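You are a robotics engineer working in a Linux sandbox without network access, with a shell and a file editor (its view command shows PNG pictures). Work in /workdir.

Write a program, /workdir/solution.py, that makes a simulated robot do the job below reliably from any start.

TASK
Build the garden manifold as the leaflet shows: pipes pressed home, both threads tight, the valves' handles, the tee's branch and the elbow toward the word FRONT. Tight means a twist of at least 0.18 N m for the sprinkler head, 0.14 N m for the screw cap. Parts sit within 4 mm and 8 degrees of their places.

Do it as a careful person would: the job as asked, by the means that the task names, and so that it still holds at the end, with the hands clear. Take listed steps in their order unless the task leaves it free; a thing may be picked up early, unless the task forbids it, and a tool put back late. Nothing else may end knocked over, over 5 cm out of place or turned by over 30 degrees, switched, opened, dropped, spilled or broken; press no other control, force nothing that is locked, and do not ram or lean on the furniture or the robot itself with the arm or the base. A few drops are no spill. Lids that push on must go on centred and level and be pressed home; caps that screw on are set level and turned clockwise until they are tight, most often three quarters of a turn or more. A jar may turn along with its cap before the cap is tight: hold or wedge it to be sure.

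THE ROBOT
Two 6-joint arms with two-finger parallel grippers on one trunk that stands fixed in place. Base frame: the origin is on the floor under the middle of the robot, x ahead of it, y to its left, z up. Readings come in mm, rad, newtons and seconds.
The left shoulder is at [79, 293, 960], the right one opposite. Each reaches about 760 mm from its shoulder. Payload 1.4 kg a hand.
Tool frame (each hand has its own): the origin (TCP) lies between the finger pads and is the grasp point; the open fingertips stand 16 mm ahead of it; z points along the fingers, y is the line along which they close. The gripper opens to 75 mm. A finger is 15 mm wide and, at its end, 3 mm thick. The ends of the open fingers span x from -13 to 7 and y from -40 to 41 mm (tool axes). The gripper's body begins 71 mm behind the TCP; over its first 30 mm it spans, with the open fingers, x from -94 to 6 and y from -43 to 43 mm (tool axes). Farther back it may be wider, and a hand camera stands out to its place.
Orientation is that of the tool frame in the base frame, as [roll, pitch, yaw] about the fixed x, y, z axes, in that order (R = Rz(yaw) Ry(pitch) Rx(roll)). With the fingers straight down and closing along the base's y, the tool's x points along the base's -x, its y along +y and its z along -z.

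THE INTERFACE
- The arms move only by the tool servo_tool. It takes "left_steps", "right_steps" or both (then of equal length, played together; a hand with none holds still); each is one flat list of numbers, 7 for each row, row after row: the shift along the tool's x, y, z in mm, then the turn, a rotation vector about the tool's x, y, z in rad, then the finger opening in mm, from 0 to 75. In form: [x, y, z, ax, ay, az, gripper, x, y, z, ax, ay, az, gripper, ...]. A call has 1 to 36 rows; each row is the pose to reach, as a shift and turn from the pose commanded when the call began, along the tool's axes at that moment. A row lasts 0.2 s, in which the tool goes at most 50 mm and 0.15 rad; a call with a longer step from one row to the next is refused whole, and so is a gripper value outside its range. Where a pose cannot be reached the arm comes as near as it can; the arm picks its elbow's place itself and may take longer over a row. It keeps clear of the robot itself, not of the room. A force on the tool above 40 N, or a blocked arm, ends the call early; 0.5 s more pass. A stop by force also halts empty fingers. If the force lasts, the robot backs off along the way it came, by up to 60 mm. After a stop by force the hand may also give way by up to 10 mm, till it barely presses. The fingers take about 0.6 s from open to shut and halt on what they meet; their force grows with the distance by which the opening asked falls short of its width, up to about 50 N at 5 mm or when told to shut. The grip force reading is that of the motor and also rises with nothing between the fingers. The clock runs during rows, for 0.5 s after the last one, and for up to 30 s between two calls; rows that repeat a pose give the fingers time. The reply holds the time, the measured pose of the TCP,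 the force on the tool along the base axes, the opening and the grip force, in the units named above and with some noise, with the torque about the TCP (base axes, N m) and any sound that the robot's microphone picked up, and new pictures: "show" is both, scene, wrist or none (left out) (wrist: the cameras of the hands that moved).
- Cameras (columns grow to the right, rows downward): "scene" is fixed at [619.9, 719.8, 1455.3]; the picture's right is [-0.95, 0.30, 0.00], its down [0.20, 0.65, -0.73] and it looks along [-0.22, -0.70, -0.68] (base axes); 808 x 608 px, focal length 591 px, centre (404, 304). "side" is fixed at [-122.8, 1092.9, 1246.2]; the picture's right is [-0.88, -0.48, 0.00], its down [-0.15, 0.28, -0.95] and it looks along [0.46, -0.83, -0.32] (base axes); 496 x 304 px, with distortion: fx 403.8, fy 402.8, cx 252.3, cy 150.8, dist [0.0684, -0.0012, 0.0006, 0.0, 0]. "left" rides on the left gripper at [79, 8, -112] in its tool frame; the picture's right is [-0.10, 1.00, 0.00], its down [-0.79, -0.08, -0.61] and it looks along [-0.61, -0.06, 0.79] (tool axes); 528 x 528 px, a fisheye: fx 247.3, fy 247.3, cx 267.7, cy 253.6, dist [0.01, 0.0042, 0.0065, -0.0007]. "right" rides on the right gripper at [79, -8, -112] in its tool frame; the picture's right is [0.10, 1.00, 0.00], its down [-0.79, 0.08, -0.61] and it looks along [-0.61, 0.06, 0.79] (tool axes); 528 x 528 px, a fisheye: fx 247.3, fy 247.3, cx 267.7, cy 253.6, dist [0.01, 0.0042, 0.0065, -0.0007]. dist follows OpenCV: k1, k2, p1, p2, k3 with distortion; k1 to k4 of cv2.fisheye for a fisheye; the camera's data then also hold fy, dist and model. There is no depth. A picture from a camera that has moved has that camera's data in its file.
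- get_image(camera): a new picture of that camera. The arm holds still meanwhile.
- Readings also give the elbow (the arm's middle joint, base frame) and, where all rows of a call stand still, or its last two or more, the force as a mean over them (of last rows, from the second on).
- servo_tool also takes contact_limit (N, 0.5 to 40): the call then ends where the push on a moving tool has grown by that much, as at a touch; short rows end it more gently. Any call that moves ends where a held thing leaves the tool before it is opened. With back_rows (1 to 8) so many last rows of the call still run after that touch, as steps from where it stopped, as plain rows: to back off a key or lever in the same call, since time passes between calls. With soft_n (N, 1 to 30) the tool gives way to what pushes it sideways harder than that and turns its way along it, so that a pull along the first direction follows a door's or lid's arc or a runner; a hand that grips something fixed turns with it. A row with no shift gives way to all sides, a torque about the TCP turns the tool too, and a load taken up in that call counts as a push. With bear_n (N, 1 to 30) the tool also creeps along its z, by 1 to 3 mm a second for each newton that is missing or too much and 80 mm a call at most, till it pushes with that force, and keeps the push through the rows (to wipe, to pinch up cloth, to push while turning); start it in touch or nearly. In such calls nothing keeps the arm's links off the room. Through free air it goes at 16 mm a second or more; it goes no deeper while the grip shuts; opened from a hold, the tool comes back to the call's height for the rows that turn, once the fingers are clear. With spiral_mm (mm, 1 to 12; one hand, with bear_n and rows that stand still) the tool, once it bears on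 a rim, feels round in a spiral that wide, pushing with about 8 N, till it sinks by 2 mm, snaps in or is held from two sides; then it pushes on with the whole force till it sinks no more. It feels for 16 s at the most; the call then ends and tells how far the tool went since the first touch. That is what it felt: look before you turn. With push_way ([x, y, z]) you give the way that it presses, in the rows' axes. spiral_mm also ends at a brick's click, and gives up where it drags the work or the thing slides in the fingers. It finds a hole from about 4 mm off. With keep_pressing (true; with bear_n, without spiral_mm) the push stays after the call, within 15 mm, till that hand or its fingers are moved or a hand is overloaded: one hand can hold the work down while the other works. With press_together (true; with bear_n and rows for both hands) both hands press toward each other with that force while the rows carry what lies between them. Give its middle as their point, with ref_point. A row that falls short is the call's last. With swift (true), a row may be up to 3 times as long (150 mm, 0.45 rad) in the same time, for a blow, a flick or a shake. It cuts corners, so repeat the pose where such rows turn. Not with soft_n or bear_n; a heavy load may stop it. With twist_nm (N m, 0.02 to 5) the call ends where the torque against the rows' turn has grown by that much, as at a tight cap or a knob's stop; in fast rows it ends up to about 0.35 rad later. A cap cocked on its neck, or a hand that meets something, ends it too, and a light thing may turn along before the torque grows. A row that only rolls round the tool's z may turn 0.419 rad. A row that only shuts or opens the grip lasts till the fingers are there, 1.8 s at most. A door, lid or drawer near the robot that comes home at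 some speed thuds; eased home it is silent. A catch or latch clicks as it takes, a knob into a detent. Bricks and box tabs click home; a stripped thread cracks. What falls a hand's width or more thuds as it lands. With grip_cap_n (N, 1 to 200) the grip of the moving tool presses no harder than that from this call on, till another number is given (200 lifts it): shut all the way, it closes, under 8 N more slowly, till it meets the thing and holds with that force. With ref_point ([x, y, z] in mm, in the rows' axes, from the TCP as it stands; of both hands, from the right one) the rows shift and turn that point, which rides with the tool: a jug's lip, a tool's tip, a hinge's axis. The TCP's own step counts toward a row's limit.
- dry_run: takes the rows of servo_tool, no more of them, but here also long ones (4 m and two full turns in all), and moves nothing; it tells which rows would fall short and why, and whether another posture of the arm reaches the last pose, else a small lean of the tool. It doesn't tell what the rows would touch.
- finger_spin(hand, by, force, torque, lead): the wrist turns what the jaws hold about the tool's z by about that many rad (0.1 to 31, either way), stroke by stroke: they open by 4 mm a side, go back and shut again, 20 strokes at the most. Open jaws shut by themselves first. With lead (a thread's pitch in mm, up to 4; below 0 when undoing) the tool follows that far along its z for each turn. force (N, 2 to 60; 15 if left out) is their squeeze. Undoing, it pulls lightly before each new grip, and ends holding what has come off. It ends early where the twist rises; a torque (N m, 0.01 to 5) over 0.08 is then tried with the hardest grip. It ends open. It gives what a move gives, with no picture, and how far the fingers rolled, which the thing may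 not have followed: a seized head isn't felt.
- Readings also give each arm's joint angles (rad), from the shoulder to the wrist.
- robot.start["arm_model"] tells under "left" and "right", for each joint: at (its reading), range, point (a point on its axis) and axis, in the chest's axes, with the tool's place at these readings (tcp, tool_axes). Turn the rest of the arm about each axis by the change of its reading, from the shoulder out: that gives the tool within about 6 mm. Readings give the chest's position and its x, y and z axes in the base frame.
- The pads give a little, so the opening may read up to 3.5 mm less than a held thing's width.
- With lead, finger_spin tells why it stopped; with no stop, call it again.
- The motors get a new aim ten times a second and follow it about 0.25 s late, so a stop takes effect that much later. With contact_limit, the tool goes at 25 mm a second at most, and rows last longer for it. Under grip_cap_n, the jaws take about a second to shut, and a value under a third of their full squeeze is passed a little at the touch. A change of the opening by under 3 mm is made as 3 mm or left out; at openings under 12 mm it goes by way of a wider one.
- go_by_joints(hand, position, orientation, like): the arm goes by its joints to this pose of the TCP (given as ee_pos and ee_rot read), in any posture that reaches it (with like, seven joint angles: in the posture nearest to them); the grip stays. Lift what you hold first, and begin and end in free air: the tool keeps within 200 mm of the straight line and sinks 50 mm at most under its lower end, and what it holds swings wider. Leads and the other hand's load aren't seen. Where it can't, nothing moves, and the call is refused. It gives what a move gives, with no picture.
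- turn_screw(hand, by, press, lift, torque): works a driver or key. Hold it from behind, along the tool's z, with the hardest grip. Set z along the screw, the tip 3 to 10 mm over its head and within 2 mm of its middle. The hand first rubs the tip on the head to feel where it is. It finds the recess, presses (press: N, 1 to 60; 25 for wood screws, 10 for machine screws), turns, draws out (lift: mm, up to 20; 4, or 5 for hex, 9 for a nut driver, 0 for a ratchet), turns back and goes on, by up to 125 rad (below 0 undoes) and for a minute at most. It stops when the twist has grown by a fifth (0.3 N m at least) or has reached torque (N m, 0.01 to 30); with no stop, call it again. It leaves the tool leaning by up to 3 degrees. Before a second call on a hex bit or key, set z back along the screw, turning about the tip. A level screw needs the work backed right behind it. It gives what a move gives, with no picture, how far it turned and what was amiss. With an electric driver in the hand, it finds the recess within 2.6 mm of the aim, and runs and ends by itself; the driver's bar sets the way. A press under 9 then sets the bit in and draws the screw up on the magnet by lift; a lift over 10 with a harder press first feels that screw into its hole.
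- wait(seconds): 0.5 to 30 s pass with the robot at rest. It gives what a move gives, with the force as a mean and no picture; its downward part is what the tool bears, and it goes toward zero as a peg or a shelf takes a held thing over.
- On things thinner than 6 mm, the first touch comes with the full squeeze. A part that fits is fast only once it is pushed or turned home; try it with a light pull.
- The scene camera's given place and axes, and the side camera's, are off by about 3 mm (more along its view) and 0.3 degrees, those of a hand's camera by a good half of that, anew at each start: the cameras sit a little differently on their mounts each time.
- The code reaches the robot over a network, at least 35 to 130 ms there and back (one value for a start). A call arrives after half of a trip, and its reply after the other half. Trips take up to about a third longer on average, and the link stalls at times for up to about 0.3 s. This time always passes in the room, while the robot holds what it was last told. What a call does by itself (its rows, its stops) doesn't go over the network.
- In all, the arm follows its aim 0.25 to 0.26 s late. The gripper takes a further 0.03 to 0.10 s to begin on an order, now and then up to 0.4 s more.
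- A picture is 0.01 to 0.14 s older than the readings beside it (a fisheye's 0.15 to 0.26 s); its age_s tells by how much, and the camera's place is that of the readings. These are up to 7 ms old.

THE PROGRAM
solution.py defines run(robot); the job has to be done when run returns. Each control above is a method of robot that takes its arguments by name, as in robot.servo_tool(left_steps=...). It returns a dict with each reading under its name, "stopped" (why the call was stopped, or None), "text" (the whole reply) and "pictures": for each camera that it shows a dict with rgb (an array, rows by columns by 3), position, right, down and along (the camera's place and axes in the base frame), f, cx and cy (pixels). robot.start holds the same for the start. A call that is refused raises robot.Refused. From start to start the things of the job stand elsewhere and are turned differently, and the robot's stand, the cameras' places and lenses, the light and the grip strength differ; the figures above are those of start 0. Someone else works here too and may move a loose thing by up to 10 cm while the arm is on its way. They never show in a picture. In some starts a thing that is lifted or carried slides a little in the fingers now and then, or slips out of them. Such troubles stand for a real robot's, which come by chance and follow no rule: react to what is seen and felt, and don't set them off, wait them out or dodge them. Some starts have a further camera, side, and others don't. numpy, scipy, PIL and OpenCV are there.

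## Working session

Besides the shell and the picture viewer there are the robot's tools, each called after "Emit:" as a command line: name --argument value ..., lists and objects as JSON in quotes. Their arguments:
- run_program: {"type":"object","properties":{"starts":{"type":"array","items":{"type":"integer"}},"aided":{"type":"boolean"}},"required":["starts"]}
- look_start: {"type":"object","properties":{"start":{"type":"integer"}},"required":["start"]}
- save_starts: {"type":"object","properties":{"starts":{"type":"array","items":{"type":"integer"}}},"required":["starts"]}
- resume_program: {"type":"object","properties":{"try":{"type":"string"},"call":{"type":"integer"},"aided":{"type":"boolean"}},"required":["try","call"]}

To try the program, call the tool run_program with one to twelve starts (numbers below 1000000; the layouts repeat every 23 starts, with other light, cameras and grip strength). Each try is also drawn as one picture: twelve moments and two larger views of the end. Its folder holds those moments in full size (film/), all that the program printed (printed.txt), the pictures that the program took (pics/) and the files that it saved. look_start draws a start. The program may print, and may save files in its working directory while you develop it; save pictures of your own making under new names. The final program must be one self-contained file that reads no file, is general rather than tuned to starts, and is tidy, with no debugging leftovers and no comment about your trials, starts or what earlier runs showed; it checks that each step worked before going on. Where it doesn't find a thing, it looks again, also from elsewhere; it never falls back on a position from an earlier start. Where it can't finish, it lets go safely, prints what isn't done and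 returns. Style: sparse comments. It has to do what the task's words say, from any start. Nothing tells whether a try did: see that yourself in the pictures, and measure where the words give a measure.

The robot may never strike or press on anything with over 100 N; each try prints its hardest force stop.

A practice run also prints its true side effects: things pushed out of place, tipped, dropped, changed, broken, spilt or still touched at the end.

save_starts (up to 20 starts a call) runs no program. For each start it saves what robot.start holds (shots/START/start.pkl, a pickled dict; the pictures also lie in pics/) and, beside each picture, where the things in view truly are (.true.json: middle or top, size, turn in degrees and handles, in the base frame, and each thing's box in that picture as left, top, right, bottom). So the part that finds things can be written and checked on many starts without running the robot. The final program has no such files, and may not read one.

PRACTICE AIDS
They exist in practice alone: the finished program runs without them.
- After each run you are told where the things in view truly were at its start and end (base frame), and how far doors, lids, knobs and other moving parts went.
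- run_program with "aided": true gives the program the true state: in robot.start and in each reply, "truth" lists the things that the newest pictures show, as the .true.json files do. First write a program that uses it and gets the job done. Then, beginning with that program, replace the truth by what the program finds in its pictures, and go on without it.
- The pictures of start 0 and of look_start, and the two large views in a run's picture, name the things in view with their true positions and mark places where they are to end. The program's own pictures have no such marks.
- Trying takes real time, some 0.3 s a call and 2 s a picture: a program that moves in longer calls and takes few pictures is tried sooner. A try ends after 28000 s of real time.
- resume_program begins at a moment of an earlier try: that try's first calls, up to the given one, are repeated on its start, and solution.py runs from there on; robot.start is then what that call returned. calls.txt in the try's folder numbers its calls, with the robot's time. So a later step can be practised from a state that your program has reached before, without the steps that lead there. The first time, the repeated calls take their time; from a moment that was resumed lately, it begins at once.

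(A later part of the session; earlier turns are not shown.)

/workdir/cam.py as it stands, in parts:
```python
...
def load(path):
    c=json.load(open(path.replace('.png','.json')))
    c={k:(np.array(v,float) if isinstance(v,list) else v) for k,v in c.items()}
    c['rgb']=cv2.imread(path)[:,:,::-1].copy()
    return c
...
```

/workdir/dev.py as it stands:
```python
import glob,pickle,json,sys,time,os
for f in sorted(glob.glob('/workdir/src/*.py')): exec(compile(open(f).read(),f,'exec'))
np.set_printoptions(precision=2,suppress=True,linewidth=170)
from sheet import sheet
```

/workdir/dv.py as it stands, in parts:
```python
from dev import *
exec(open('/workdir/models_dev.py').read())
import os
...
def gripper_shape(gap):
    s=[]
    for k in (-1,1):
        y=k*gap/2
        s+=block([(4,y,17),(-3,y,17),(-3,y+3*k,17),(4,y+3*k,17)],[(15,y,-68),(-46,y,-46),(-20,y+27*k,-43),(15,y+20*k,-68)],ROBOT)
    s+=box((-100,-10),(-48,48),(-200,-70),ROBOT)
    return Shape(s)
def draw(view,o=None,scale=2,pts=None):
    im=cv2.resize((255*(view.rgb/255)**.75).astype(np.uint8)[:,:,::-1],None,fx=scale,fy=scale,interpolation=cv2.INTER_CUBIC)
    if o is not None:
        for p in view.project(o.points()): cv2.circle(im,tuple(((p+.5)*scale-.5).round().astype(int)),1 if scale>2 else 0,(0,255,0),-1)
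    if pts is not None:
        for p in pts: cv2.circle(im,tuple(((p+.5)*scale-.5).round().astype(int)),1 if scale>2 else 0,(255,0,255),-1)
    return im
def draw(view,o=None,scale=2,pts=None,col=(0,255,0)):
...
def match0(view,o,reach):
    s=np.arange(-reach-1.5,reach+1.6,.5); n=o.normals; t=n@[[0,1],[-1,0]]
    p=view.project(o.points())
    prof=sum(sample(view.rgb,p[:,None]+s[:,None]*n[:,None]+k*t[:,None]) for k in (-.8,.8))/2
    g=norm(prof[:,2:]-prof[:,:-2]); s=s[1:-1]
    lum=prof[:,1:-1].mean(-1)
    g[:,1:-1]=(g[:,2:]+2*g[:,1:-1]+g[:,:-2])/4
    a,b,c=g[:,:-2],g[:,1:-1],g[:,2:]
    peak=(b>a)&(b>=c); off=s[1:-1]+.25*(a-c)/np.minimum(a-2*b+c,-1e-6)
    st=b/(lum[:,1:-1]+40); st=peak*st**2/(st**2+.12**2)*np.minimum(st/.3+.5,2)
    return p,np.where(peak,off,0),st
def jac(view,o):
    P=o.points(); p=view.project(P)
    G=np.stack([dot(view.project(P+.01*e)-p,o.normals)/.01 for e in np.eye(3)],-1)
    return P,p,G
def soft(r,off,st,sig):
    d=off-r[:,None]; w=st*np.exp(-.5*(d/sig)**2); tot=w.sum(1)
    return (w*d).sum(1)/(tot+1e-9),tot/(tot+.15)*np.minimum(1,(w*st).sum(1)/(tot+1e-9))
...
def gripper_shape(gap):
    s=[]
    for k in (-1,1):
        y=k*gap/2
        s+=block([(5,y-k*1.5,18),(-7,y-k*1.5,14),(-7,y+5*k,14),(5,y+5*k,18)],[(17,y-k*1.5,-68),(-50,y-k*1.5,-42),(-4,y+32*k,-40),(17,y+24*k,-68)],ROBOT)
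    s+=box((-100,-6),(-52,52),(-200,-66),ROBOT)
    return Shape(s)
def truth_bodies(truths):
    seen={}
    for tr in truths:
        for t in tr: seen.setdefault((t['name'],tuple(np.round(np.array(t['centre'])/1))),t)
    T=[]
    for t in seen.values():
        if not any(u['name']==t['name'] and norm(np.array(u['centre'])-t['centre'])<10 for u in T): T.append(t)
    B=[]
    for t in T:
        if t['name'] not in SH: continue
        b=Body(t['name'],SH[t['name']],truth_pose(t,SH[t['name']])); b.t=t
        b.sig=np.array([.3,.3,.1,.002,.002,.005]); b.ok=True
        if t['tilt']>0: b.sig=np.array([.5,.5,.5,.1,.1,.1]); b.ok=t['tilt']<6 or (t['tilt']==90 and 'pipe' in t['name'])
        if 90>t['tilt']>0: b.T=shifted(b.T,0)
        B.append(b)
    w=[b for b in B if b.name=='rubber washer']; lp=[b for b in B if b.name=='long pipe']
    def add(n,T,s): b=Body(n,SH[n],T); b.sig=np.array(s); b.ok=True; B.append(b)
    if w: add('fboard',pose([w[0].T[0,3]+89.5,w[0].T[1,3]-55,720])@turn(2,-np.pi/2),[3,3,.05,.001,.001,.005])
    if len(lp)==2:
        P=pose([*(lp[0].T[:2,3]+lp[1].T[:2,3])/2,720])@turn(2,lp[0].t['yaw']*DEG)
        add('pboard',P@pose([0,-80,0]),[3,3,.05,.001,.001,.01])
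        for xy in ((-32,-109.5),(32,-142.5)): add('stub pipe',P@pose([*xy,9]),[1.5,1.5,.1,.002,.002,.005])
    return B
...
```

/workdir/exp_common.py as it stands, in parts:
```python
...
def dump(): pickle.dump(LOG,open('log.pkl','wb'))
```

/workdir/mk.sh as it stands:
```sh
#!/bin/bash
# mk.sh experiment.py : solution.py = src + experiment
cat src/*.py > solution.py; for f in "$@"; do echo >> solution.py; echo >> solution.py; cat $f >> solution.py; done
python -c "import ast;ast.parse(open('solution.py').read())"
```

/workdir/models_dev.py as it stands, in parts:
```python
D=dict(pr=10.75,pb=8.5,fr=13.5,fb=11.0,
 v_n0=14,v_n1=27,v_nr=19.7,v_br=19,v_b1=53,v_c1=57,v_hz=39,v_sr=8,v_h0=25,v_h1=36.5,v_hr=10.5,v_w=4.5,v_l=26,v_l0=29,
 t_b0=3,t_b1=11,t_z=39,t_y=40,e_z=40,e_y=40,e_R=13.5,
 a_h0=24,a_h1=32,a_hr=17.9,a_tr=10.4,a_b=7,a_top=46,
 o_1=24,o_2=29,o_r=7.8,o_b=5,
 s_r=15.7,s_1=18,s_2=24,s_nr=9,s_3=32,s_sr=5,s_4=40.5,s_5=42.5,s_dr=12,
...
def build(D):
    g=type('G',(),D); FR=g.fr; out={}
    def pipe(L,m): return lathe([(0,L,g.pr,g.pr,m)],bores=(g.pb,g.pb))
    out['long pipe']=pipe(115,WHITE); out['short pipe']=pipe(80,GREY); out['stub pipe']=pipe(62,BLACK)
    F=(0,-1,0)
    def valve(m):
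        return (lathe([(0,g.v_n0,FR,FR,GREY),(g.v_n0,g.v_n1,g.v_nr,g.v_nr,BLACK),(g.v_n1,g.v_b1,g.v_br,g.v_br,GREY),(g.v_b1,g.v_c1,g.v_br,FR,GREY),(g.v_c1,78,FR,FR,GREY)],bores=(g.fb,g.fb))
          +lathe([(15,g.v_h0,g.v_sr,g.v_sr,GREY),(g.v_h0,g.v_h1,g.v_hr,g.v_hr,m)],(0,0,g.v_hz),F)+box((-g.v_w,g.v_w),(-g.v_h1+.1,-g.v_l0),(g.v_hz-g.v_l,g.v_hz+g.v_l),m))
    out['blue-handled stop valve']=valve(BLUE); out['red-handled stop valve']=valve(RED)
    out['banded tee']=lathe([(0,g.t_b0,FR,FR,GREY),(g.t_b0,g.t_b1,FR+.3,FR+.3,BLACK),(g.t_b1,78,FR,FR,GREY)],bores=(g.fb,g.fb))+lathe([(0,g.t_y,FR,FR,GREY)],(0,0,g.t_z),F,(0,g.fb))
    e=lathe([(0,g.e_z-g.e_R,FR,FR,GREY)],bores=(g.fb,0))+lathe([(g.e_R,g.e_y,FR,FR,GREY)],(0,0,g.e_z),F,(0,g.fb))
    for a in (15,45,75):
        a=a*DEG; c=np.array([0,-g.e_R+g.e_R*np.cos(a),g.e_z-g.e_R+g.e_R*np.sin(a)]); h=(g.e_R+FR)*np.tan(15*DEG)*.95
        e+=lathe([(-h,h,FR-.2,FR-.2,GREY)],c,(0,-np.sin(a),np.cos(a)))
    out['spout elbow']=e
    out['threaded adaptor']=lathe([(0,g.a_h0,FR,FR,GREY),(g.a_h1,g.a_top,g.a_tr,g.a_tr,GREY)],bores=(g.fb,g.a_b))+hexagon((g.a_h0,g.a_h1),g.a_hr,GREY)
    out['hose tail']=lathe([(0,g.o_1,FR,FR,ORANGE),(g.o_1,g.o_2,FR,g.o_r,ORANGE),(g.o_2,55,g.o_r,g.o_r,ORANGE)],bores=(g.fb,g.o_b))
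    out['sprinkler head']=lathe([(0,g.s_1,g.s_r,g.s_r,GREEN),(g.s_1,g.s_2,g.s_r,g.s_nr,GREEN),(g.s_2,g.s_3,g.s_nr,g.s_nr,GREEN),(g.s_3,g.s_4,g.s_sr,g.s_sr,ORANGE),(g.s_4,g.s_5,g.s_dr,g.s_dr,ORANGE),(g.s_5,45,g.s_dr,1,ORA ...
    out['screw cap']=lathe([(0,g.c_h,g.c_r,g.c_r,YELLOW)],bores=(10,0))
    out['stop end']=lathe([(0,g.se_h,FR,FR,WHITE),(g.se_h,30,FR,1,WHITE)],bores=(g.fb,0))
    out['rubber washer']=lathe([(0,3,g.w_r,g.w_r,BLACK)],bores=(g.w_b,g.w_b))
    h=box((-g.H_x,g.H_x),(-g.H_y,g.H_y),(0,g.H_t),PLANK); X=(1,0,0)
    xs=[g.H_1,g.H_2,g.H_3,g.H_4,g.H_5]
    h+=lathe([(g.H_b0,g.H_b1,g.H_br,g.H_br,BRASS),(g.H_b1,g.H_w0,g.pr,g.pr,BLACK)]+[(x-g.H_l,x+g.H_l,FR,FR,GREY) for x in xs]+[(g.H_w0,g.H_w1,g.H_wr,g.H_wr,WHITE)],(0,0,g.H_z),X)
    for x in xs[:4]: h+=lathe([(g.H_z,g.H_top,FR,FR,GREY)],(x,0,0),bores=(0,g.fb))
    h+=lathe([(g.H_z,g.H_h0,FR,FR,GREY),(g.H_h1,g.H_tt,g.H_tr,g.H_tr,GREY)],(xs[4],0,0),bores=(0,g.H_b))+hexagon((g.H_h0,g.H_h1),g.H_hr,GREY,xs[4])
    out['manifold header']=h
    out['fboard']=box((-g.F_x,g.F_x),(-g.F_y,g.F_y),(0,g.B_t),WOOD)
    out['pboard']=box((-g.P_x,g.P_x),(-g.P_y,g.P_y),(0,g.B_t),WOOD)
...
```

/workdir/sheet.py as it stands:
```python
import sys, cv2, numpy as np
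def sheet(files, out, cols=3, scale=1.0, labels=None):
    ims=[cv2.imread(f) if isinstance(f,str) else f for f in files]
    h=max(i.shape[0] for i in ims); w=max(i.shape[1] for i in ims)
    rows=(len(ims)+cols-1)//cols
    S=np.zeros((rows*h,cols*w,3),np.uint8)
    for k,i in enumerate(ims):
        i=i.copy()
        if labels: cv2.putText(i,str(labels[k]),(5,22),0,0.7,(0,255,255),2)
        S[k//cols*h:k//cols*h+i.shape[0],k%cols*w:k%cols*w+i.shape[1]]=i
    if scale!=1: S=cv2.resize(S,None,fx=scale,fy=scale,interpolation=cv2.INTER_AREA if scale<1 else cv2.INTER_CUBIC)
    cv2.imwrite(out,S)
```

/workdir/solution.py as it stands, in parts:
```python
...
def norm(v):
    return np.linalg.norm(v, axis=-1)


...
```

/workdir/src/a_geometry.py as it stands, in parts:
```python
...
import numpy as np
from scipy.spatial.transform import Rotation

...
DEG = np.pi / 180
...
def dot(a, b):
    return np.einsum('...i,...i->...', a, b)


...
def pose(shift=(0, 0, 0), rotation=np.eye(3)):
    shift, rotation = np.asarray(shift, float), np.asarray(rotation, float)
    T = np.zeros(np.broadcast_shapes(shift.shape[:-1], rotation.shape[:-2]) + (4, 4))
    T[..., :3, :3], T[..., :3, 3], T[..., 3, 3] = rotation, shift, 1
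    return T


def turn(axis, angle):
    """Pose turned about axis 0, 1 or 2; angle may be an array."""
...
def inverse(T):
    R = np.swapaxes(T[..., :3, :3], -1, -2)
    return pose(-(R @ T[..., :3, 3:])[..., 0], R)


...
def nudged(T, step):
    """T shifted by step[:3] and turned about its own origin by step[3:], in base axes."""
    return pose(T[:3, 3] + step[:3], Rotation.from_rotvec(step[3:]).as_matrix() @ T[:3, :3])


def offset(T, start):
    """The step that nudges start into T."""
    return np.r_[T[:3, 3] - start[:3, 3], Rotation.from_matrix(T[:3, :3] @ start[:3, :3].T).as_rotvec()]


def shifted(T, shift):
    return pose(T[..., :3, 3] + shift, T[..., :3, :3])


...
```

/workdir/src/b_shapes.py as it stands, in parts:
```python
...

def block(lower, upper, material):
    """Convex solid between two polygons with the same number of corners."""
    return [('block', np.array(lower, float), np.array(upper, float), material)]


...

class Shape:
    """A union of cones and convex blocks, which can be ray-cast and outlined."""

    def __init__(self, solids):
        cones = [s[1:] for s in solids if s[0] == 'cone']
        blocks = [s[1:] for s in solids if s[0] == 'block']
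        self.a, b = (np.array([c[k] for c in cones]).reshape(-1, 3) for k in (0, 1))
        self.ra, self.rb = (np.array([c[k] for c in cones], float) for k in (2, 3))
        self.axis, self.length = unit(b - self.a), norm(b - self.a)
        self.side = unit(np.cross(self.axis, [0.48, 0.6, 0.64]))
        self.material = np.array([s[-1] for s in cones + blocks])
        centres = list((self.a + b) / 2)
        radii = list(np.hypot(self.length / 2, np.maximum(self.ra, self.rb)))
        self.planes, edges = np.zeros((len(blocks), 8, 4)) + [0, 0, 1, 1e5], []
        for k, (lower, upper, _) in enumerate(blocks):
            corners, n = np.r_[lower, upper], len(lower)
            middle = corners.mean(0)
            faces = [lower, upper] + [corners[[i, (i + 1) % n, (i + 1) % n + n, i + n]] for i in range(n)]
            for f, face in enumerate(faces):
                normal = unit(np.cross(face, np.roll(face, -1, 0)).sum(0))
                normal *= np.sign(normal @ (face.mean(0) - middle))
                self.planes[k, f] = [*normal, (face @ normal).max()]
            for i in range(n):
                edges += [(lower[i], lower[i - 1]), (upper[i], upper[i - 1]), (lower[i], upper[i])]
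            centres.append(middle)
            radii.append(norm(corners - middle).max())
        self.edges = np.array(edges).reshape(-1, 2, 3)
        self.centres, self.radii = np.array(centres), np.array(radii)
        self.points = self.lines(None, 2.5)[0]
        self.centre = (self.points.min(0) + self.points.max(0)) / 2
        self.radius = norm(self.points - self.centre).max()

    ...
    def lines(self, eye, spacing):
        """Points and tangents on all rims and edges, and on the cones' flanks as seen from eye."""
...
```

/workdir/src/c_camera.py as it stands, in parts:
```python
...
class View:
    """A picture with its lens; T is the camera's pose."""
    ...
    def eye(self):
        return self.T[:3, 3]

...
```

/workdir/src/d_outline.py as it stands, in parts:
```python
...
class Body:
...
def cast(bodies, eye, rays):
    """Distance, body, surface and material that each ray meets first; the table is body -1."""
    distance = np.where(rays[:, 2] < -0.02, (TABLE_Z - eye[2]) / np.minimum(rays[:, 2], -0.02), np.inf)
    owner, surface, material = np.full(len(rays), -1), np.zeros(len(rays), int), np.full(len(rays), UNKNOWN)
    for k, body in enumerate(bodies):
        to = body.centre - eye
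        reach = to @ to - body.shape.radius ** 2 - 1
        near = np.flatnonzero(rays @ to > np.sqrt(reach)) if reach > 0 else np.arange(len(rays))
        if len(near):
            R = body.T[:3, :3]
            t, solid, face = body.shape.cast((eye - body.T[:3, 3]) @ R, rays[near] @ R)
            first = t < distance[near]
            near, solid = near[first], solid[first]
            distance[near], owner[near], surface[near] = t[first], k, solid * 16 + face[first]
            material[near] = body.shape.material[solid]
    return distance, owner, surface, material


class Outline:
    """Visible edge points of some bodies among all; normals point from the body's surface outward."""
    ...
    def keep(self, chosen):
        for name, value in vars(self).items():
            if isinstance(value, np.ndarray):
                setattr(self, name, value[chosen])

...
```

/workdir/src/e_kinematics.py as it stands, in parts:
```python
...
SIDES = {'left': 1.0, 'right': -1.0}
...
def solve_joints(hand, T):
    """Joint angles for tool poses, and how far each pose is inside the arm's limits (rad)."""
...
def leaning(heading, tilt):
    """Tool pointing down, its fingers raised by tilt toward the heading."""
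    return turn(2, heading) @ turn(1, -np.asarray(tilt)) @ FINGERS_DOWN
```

View /workdir/v/a.png

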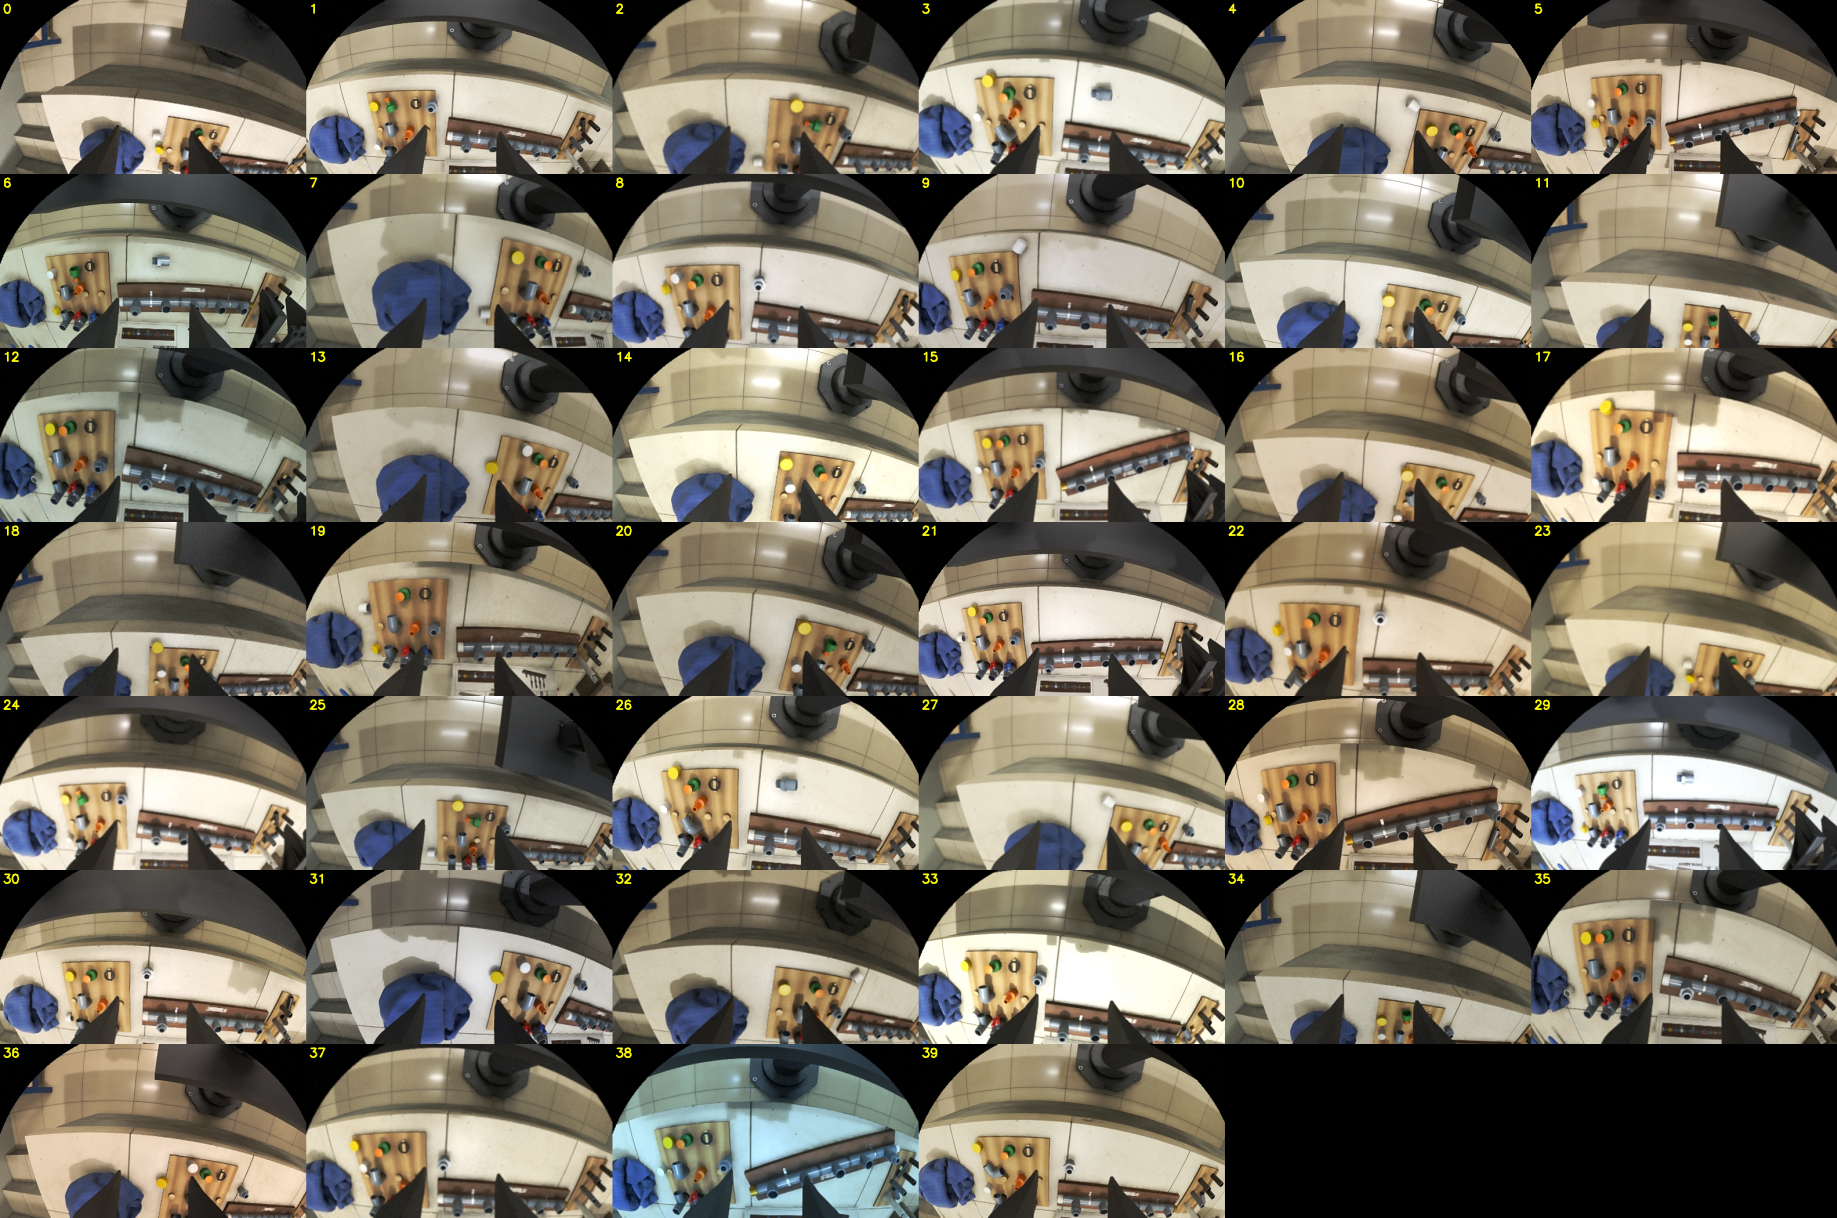

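```bash
cd /workdir
python - <<'E'
s=open('dv.py').read()
s=s.replace("    g=norm(prof[:,2:]-prof[:,:-2]); s=s[1:-1]\n    lum=prof[:,1:-1].mean(-1)\n","    GAM=float(os.environ.get('GAM',1)); lum=prof[:,1:-1].mean(-1); prof=255*(prof/255)**GAM\n    g=norm(prof[:,2:]-prof[:,:-2]); s=s[1:-1]\n")
s=s.replace("st=b/(lum[:,1:-1]+40);","st=b/(GAM*((lum[:,1:-1]+10)/255)**(GAM-1))/(lum[:,1:-1]+40);")
open('dv.py','w').write(s)
s=open('models_dev.py').read()
s=s.replace("[(0,g.t_b0,FR,FR,GREY),(g.t_b0,g.t_b1,FR+.3,FR+.3,BLACK),","[(0,g.t_b1,FR+.15,FR+.15,BLACK),")
s=s.replace("bores=(g.w_b,g.w_b))","bores=(0,0))").replace("(g.s_4,g.s_5,g.s_dr,g.s_dr,ORANGE),(g.s_5,45,","(g.s_4,g.s_4+.4,g.s_dr,g.s_dr,ORANGE),(g.s_4+.4,45,")
open('models_dev.py','w').write(s)
E
sed -i 's/b.sig=np.array(\[.3,.3,.1,.002,.002,.005\])/b.sig=np.array([.4,.4,.1,.002,.002,.01])/' dv.py
cp D.json D1.json; cp calib.pkl calib1.pkl
export OMP_NUM_THREADS=1 OPENBLAS_NUM_THREADS=1
for g in 2.2 1.6; do mkdir -p /tmp/g$g; cp calib.py calib.pkl /tmp/g$g/; ln -sfn /workdir/runs /tmp/g$g/runs; (cd /tmp/g$g; GAM=$g PYTHONPATH=/workdir python calib.py 6 1.0 1.3 | tail -4 > out) & done; wait; cat /tmp/g2.2/out /tmp/g1.6/out
```

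```text
Traceback (most recent call last):
Traceback (most recent call last):
  File "/tmp/g2.2/calib.py", line 1, in <module>
    from dv import *
  File "/workdir/dv.py", line 1, in <module>
    from dev import *
  File "/workdir/dev.py", line 2, in <module>
    for f in sorted(glob.glob('/workdir/src/*.py')): exec(compile(open(f).read(),f,'exec'))
                                                     ~~~~^^^^^^^^^^^^^^^^^^^^^^^^^^^^^^^^^^
  File "/workdir/src/a_geometry.py", line 1, in <module>
    import cv2
ModuleNotFoundError: No module named 'cv2'
  File "/tmp/g1.6/calib.py", line 1, in <module>
    from dv import *
  File "/workdir/dv.py", line 1, in <module>
    from dev import *
  File "/workdir/dev.py", line 2, in <module>
    for f in sorted(glob.glob('/workdir/src/*.py')): exec(compile(open(f).read(),f,'exec'))
                                                     ~~~~^^^^^^^^^^^^^^^^^^^^^^^^^^^^^^^^^^
  File "/workdir/src/a_geometry.py", line 1, in <module>
    import cv2
ModuleNotFoundError: No module named 'cv2'
```

```bash
cd /workdir; echo $PYTHONPATH; export OMP_NUM_THREADS=1 OPENBLAS_NUM_THREADS=1
for g in 2.2 1.6; do (cd /tmp/g$g; GAM=$g PYTHONPATH=/workdir:$PYTHONPATH python calib.py 6 1.0 1.3 | tail -4 > out) & done; wait; cat /tmp/g2.2/out /tmp/g1.6/out
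```

```text
5 0.35544191533349634 0.08891262275670037 H_b1
243 beta [0.1  0.21 0.02 0.23 0.03 0.2  0.08 0.21 0.05 0.24 0.07 0.22]
{'pr': 10.81, 'pb': 9.16, 'fr': 13.33, 'fb': 11.44, 'v_n0': 12.42, 'v_n1': 25.88, 'v_nr': 19.7, 'v_br': 18.45, 'v_b1': 52.11, 'v_c1': 58.15, 'v_hz': 42.31, 'v_sr': 8.96, 'v_h0': 24.1, 'v_h1': 34.9, 'v_hr': 10.21, 'v_w': 3.96, 'v_l': 26.78, 'v_l0': 27.65, 't_b0': 1.38, 't_b1': 10.12, 't_z': 39.46, 't_y': 39.57, 'e_z': 39.87, 'e_y': 40.01, 'e_R': 14.03, 'a_h0': 23.45, 'a_h1': 32.72, 'a_hr': 17.94, 'a_tr': 9.72, 'a_b': 6.96, 'a_top': 46.47, 'o_1': 26.97, 'o_2': 30.53, 'o_r': 7.03, 'o_b': 4.94, 's_r': 15.91, 's_1': 17.26, 's_2': 22.27, 's_nr': 8.93, 's_3': 30.35, 's_sr': 5.98, 's_4': 41.57, 's_5': 41.79, 's_dr': 11.0, 'c_r': 15.56, 'c_h': 17.64, 'se_h': 25.61, 'w_r': 15.61, 'w_b': 10.49, 'H_t': 17.38, 'H_z': 33.35, 'H_top': 72.92, 'H_1': -170.03, 'H_2': -85.23, 'H_3': -0.13, 'H_4': 84.98, 'H_5': 169.96, 'H_h0': 73.12, 'H_h1': 81.35, 'H_hr': 16.51, 'H_tr': 9.86, 'H_b': 6.95, 'H_tt': 93.17, 'H_l': 38.74, 'H_b0': -229.09, 'H_b1': -211.09, 'H_br': 13.06, 'H_w0': 210.96, 'H_w1': 226.0, 'H_wr': 13.3, 'H_x': 230.05, 'H_y': 49.59, 'F_x': 109.94, 'F_y': 124.83, 'P_x': 62.52, 'P_y': 125.59, 'B_t': 8.45}
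low []
5 0.34533714136374016 0.16255185402656594 H_b1
243 beta [-0.07  0.04 -0.18  0.05 -0.11  0.03 -0.08  0.04 -0.15  0.07 -0.1  -0.01]
{'pr': 10.81, 'pb': 9.12, 'fr': 13.34, 'fb': 11.36, 'v_n0': 12.41, 'v_n1': 25.83, 'v_nr': 19.69, 'v_br': 18.46, 'v_b1': 52.09, 'v_c1': 58.13, 'v_hz': 42.29, 'v_sr': 8.98, 'v_h0': 23.81, 'v_h1': 34.88, 'v_hr': 10.28, 'v_w': 4.03, 'v_l': 26.85, 'v_l0': 27.67, 't_b0': 1.38, 't_b1': 10.06, 't_z': 39.43, 't_y': 39.63, 'e_z': 39.92, 'e_y': 39.82, 'e_R': 13.99, 'a_h0': 23.42, 'a_h1': 32.7, 'a_hr': 17.94, 'a_tr': 9.74, 'a_b': 6.97, 'a_top': 46.45, 'o_1': 27.0, 'o_2': 30.64, 'o_r': 7.06, 'o_b': 4.95, 's_r': 15.89, 's_1': 17.26, 's_2': 22.32, 's_nr': 8.95, 's_3': 30.31, 's_sr': 6.03, 's_4': 41.55, 's_5': 41.79, 's_dr': 11.04, 'c_r': 15.63, 'c_h': 17.6, 'se_h': 25.58, 'w_r': 15.6, 'w_b': 10.49, 'H_t': 17.3, 'H_z': 33.3, 'H_top': 72.82, 'H_1': -170.04, 'H_2': -85.21, 'H_3': -0.1, 'H_4': 85.02, 'H_5': 169.99, 'H_h0': 73.05, 'H_h1': 81.29, 'H_hr': 16.52, 'H_tr': 9.86, 'H_b': 6.95, 'H_tt': 93.13, 'H_l': 38.74, 'H_b0': -229.15, 'H_b1': -210.18, 'H_br': 13.02, 'H_w0': 210.98, 'H_w1': 226.03, 'H_wr': 13.29, 'H_x': 230.04, 'H_y': 49.64, 'F_x': 109.97, 'F_y': 124.9, 'P_x': 62.53, 'P_y': 125.63, 'B_t': 8.44}
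low []
```

```bash
cd /workdir; cp /tmp/g1.6/D.json /tmp/g1.6/calib.pkl .; sed -i "s/os.environ.get('GAM',1)/os.environ.get('GAM',1.7)/" dv.py
python - <<'E'
s=open('src/b_shapes.py').read()
a=s.index("def block("); b=s.index("class Shape")
s=s[:a]+'''def block(corners, material):
    return [('block', np.array(corners, float), material)]


def box(xs, ys, zs, material):
    return block([(x, y, z) for x in xs for y in ys for z in zs], material)


def hexagon(zs, radius, material, x=0.0):
    return block([(x + radius * np.sin(k * np.pi / 3), radius * np.cos(k * np.pi / 3), z)
                  for k in range(6) for z in zs], material)


'''+s[b:]
a=s.index("        self.planes, edges ="); b=s.index("        self.edges = ")
s=s[:a]+'''        self.planes, edges = np.zeros((len(blocks), 20, 4)) + [0, 0, 1, 1e5], []
        for k, (corners, _) in enumerate(blocks):
            hull = ConvexHull(corners)
            self.planes[k, :len(hull.equations)] = hull.equations * [1, 1, 1, -1]
            edges += [corners[list(pair)] for pair in sorted(
                tuple(np.intersect1d(hull.simplices[i], hull.simplices[j]))
                for i, near in enumerate(hull.neighbors) for j in near
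                if i < j and hull.equations[i, :3] @ hull.equations[j, :3] < 0.9999)]
            centres.append(corners.mean(0))
            radii.append(norm(corners - centres[-1]).max())
'''+s[b:]
open('src/b_shapes.py','w').write(s)
s=open('src/a_geometry.py').read()
s=s.replace("from scipy.spatial.transform","from scipy.spatial import ConvexHull\nfrom scipy.spatial.transform")
open('src/a_geometry.py','w').write(s)
s=open('src/d_outline.py').read()
s=s.replace("solid * 16 +","solid * 32 +")
open('src/d_outline.py','w').write(s)
s=open('dv.py').read()
s=s.replace("(5,y+5*k,18)],[(17","(5,y+5*k,18),(17").replace("(4,y+3*k,17)],[(15","(4,y+3*k,17),(15")
open('dv.py','w').write(s)
E
ls runs/004_start28 runs/004_start28/pics | head -60; cat runs/004_start28/printed.txt | grep -o "gap [0-9.]*" | tr '\n' ' '
cat > t1.py <<'E'
from dv import *
from cam import load
L=pickle.load(open('runs/006_start28/log.pkl','rb'))
FP=np.array([(4,0,16),(-4,0,11),(-22,0,-11),(-46,0,-46),(15,0,-68),(4,3,15),(3,26.5,-43),(14,18.5,-70),(-46,10,-50)])
ims=[]
for i in (2,27):
    v=View(L[i]['pic']); G=Body('g',Shape(sum((block((FP+[0,37.5,0])*[1,k,1],ROBOT) for k in (-1,1)),[])),pose(*L[i]['pose']))
    ims.append(draw(v,Outline(v,[G],[G]),4)[650:1800,300:1850])
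sheet(ims,'v/a.png',2,.6)
E
python t1.py
```

```text
runs/004_start28:
calls.txt
film
film.png
pics
printed.txt
solution.py

runs/004_start28/pics:
000_left.json
000_left.png
000_right.json
000_right.png
000_scene.json
000_scene.png
000_side.json
000_side.png
003_left.json
003_left.png
006_left.json
006_left.png
008_left.json
008_left.png
010_left.json
010_left.png
012_left.json
012_left.png
015_left.json
015_left.png
021_right.json
021_right.png
023_right.json
023_right.png
026_right.json
026_right.png
028_right.json
028_right.png
030_right.json
030_right.png
033_right.json
033_right.png
```

View /workdir/v/a.png

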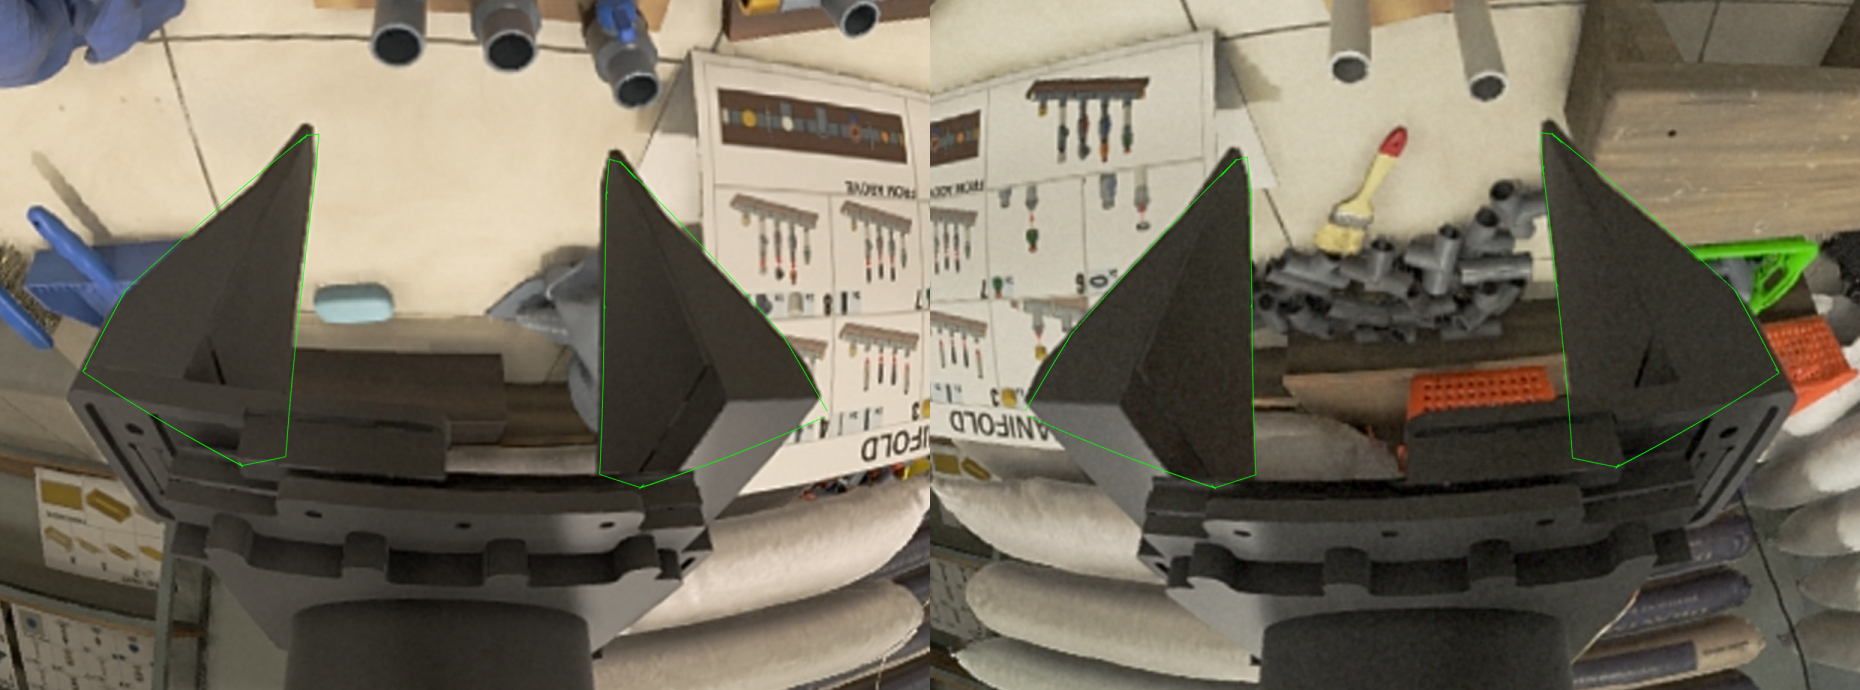

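```bash
cd /workdir; cat > t1.py <<'E'
from dv import *
FP0=np.array([(5,0,16),(-4,0,11),(-22,0,-11),(-46,0,-46),(15,0,-68),(5,3,15.5),(3,26.5,-43),(14,20.5,-70),(-46,10,-50)],float); FP=FP0.copy()
RAIL=box((-95,-12),(-46,46),(-200,-57),ROBOT)
def mk(FP): return Shape(sum((block((FP+[0,37.5,0])*[1,k,1],ROBOT) for k in (-1,1)),[]))
vs=[]
for s in range(40):
    st=pickle.load(open(f'shots/{s}/start.pkl','rb'))
    for h in SIDES:
        v=View(st['pictures'][h]); T=pose(st[h+'_ee_pos'],Rotation.from_euler('xyz',st[h+'_ee_rot']).as_matrix())
        v.T=v.T0=pose([0,0,5000])@inverse(T)@v.T; v.h=h; v.s=s; vs.append(v)
print([ (v.h,v.T0[:3,3]-[0,0,5000]) for v in vs[:4]]); 
for h in SIDES: print(h,np.mean([v.T0 for v in vs if v.h==h],0).round(4).tolist(),np.std([v.T0 for v in vs if v.h==h],0).max())
free=[(i,j) for i in range(len(FP)) for j in range(3) if not(j==1 and i<5)]
for it,sig in enumerate((3,3,2,2,1.2,1.2,.8,.8,.8,.8)):
    sh=mk(FP); G=Body('g',sh,pose([0,0,5000])); dS=[]
    for i,j in free: F=FP.copy(); F[i,j]+=1e-4; dS.append(mk(F))
    N=len(free)+3*len(vs); H=np.zeros((N,N)); g=np.zeros(N); rr=[]
    for k,v in enumerate(vs):
        o=Outline(v,[G],[G]); o.keep(o.pixels[:,1]<305); p0,off,st=match0(v,o,7); P,p,Gr=jac(v,o); r,w=soft(0*p[:,0],off,st,sig); w*=o.length/3
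        J=np.zeros((len(r),N)); sl=slice(len(free)+3*k,len(free)+3*k+3); J[:,sl]=-Gr; base=sh.lines(v.eye-[0,0,5000],o.spacing[0])[0]
        for j,s2 in enumerate(dS):
            q=s2.lines(v.eye-[0,0,5000],o.spacing[0])[0]
            if q.shape==base.shape: J[:,j]=dot(np.clip((q-base)[o.index]/1e-4,-2,2),Gr)
        H+=J.T@(J*w[:,None]); g+=J.T@(w*r); H[sl,sl]+=np.eye(3)/4; g[sl]-=(v.eye-v.T0[:3,3])/4; rr.append(np.sqrt((w*r*r).sum()/w.sum()))
    for j,f in enumerate(free): H[j,j]+=.5; g[j]-=.5*(FP[f]-FP0[f])
    x=np.linalg.solve(H,g)
    for j,f in enumerate(free): FP[f]+=x[j]
    for k,v in enumerate(vs): v.T=shifted(v.T,x[len(free)+3*k:len(free)+3*k+3])
    print(it,np.mean(rr))
print(FP.round(1).tolist()); M=np.array([v.eye-v.T0[:3,3] for v in vs]); print(M.mean(0),M.std(0),(M@vs[0].T0[:3,:3]).std(0))
for v,m in zip(vs,M):
    if v.s in (1,12,21,28,30,39): print(v.s,v.h,m)
E
python t1.py
```

```text
[('left', array([  78.81,    6.96, -112.52])), ('right', array([  78.18,   -7.15, -113.1 ])), ('left', array([  78.51,    7.21, -112.66])), ('right', array([  78.43,   -7.17, -112.95]))]
left [[-0.0975, -0.787, -0.6091, 79.0687], [0.9952, -0.0772, -0.0596, 7.6472], [-0.0001, -0.6121, 0.7908, 4887.4809], [0.0, 0.0, 0.0, 1.0]] 0.43297149064809504
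right [[0.0973, -0.787, -0.6093, 78.7942], [0.9953, 0.0769, 0.0596, -7.8788], [-0.0, -0.6122, 0.7907, 4886.853], [0.0, 0.0, 0.0, 1.0]] 0.7104712913372718
0 2.1688328042103158
1 1.3973715942917253
2 1.104891379088382
3 0.9797547282945068
4 0.9226404254327051
5 0.9241188233097322
6 0.7640456389231679
7 0.7023655792445351
8 0.6339201635597348
9 0.6372303500034138
[[6.4, 0.0, 14.7], [-5.6, 0.0, 15.3], [-23.4, 0.0, -6.9], [-44.7, 0.0, -46.7], [15.0, 0.0, -68.0], [5.2, 2.2, 16.1], [3.5, 25.2, -49.9], [15.1, 17.0, -65.7], [-46.5, 8.7, -50.0]]
[-0.03  0.37 -0.11] [1.74 1.12 1.93] [1.15 1.23 2.27]
1 left [-2.33  1.03  1.25]
1 right [ 0.05 -1.61  0.92]
12 left [ 0.98 -0.21 -2.21]
12 right [ 2.13 -0.16  1.03]
21 left [-0.91  0.35  0.36]
21 right [ 0.77 -0.08  0.48]
28 left [-2.89 -0.2   1.9 ]
28 right [-1.32  1.01 -0.3 ]
30 left [-4.34  0.69  3.86]
30 right [ 4.    2.31 -2.4 ]
39 left [ 0.34  0.44 -0.57]
39 right [ 0.25 -1.11  1.97]
```

```bash
cd /workdir; cat > x_survey.py <<'E'
import pickle
def run(robot):
    LOG=[]
    def rd(r,h): return pose(r[h+'_ee_pos'],Rotation.from_euler('xyz',r[h+'_ee_rot']).as_matrix())
    C={h:rd(robot.start,h) for h in SIDES}; TR=[robot.start['truth']]
    def go(G,tag):
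        args={}; G={h:pose(g[:3])@leaning(g[3]*DEG,g[4]*DEG) for h,g in G.items()}
        for h in G:
            while solve_joints(h,G[h])[1]<.05: G[h]=G[h]@turn(1,-.05)
        n=int(max(max(norm(offset(G[h],C[h])[:3])/40,norm(offset(G[h],C[h])[3:])/.12) for h in G))+1
        for h in G:
            T=np.array([nudged(C[h],offset(G[h],C[h])*min(1,k/n)) for k in range(1,n+3)]); rel=inverse(C[h])@T
            args[h+'_steps']=[float(x) for x in np.c_[rel[:,:3,3],Rotation.from_matrix(rel[:,:3,:3]).as_rotvec(),np.full(len(T),75)].ravel()]; C[h]=T[-1]
        r=robot.servo_tool(**args,show='wrist'); TR.append(r['truth'])
        if r['stopped'] or 'reach' in r['text']: print(tag,r['text'][:200])
        for h in G: LOG.append(dict(tag=tag,hand=h,pic=r['pictures'][h],pose=rd(r,h),truth=r['truth'],gap=r[h+'_finger_gap']))
    go({'left':(370,330,1000,0,10),'right':(370,-330,1000,0,10)},'first')
    T={t['name']:t for tr in TR for t in tr}
    x,y=T['rubber washer']['centre'][:2]; hx,hy=T['manifold header']['centre'][:2]; px,py=x+90,y+637
    go({'left':(px-15,py+80,925,-10,20),'right':(x+72,y-145,905,10,20)},'a')
    go({'left':(px+80,py,900,0,35),'right':(x+195,y-55,875,0,35)},'b')
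    go({'left':(px-15,py-80,925,10,20),'right':(x+72,y+35,905,-10,20)},'c')
    go({'left':(hx-30,hy+140,930,-15,25),'right':(hx-30,hy-140,930,15,25)},'h')
    go({'left':(hx-10,hy+150,850,-30,45),'right':(hx-10,hy-150,850,30,45)},'g')
    pickle.dump(LOG,open('log.pkl','wb'))
E
./mk.sh x_survey.py; python - <<'E'
from dev import *
T=leaning(0,.3); print(T[:3,2],(T@turn(1,-.05))[:3,2])
E
```

```text
[ 0.3   0.   -0.96] [ 0.34  0.   -0.94]
```

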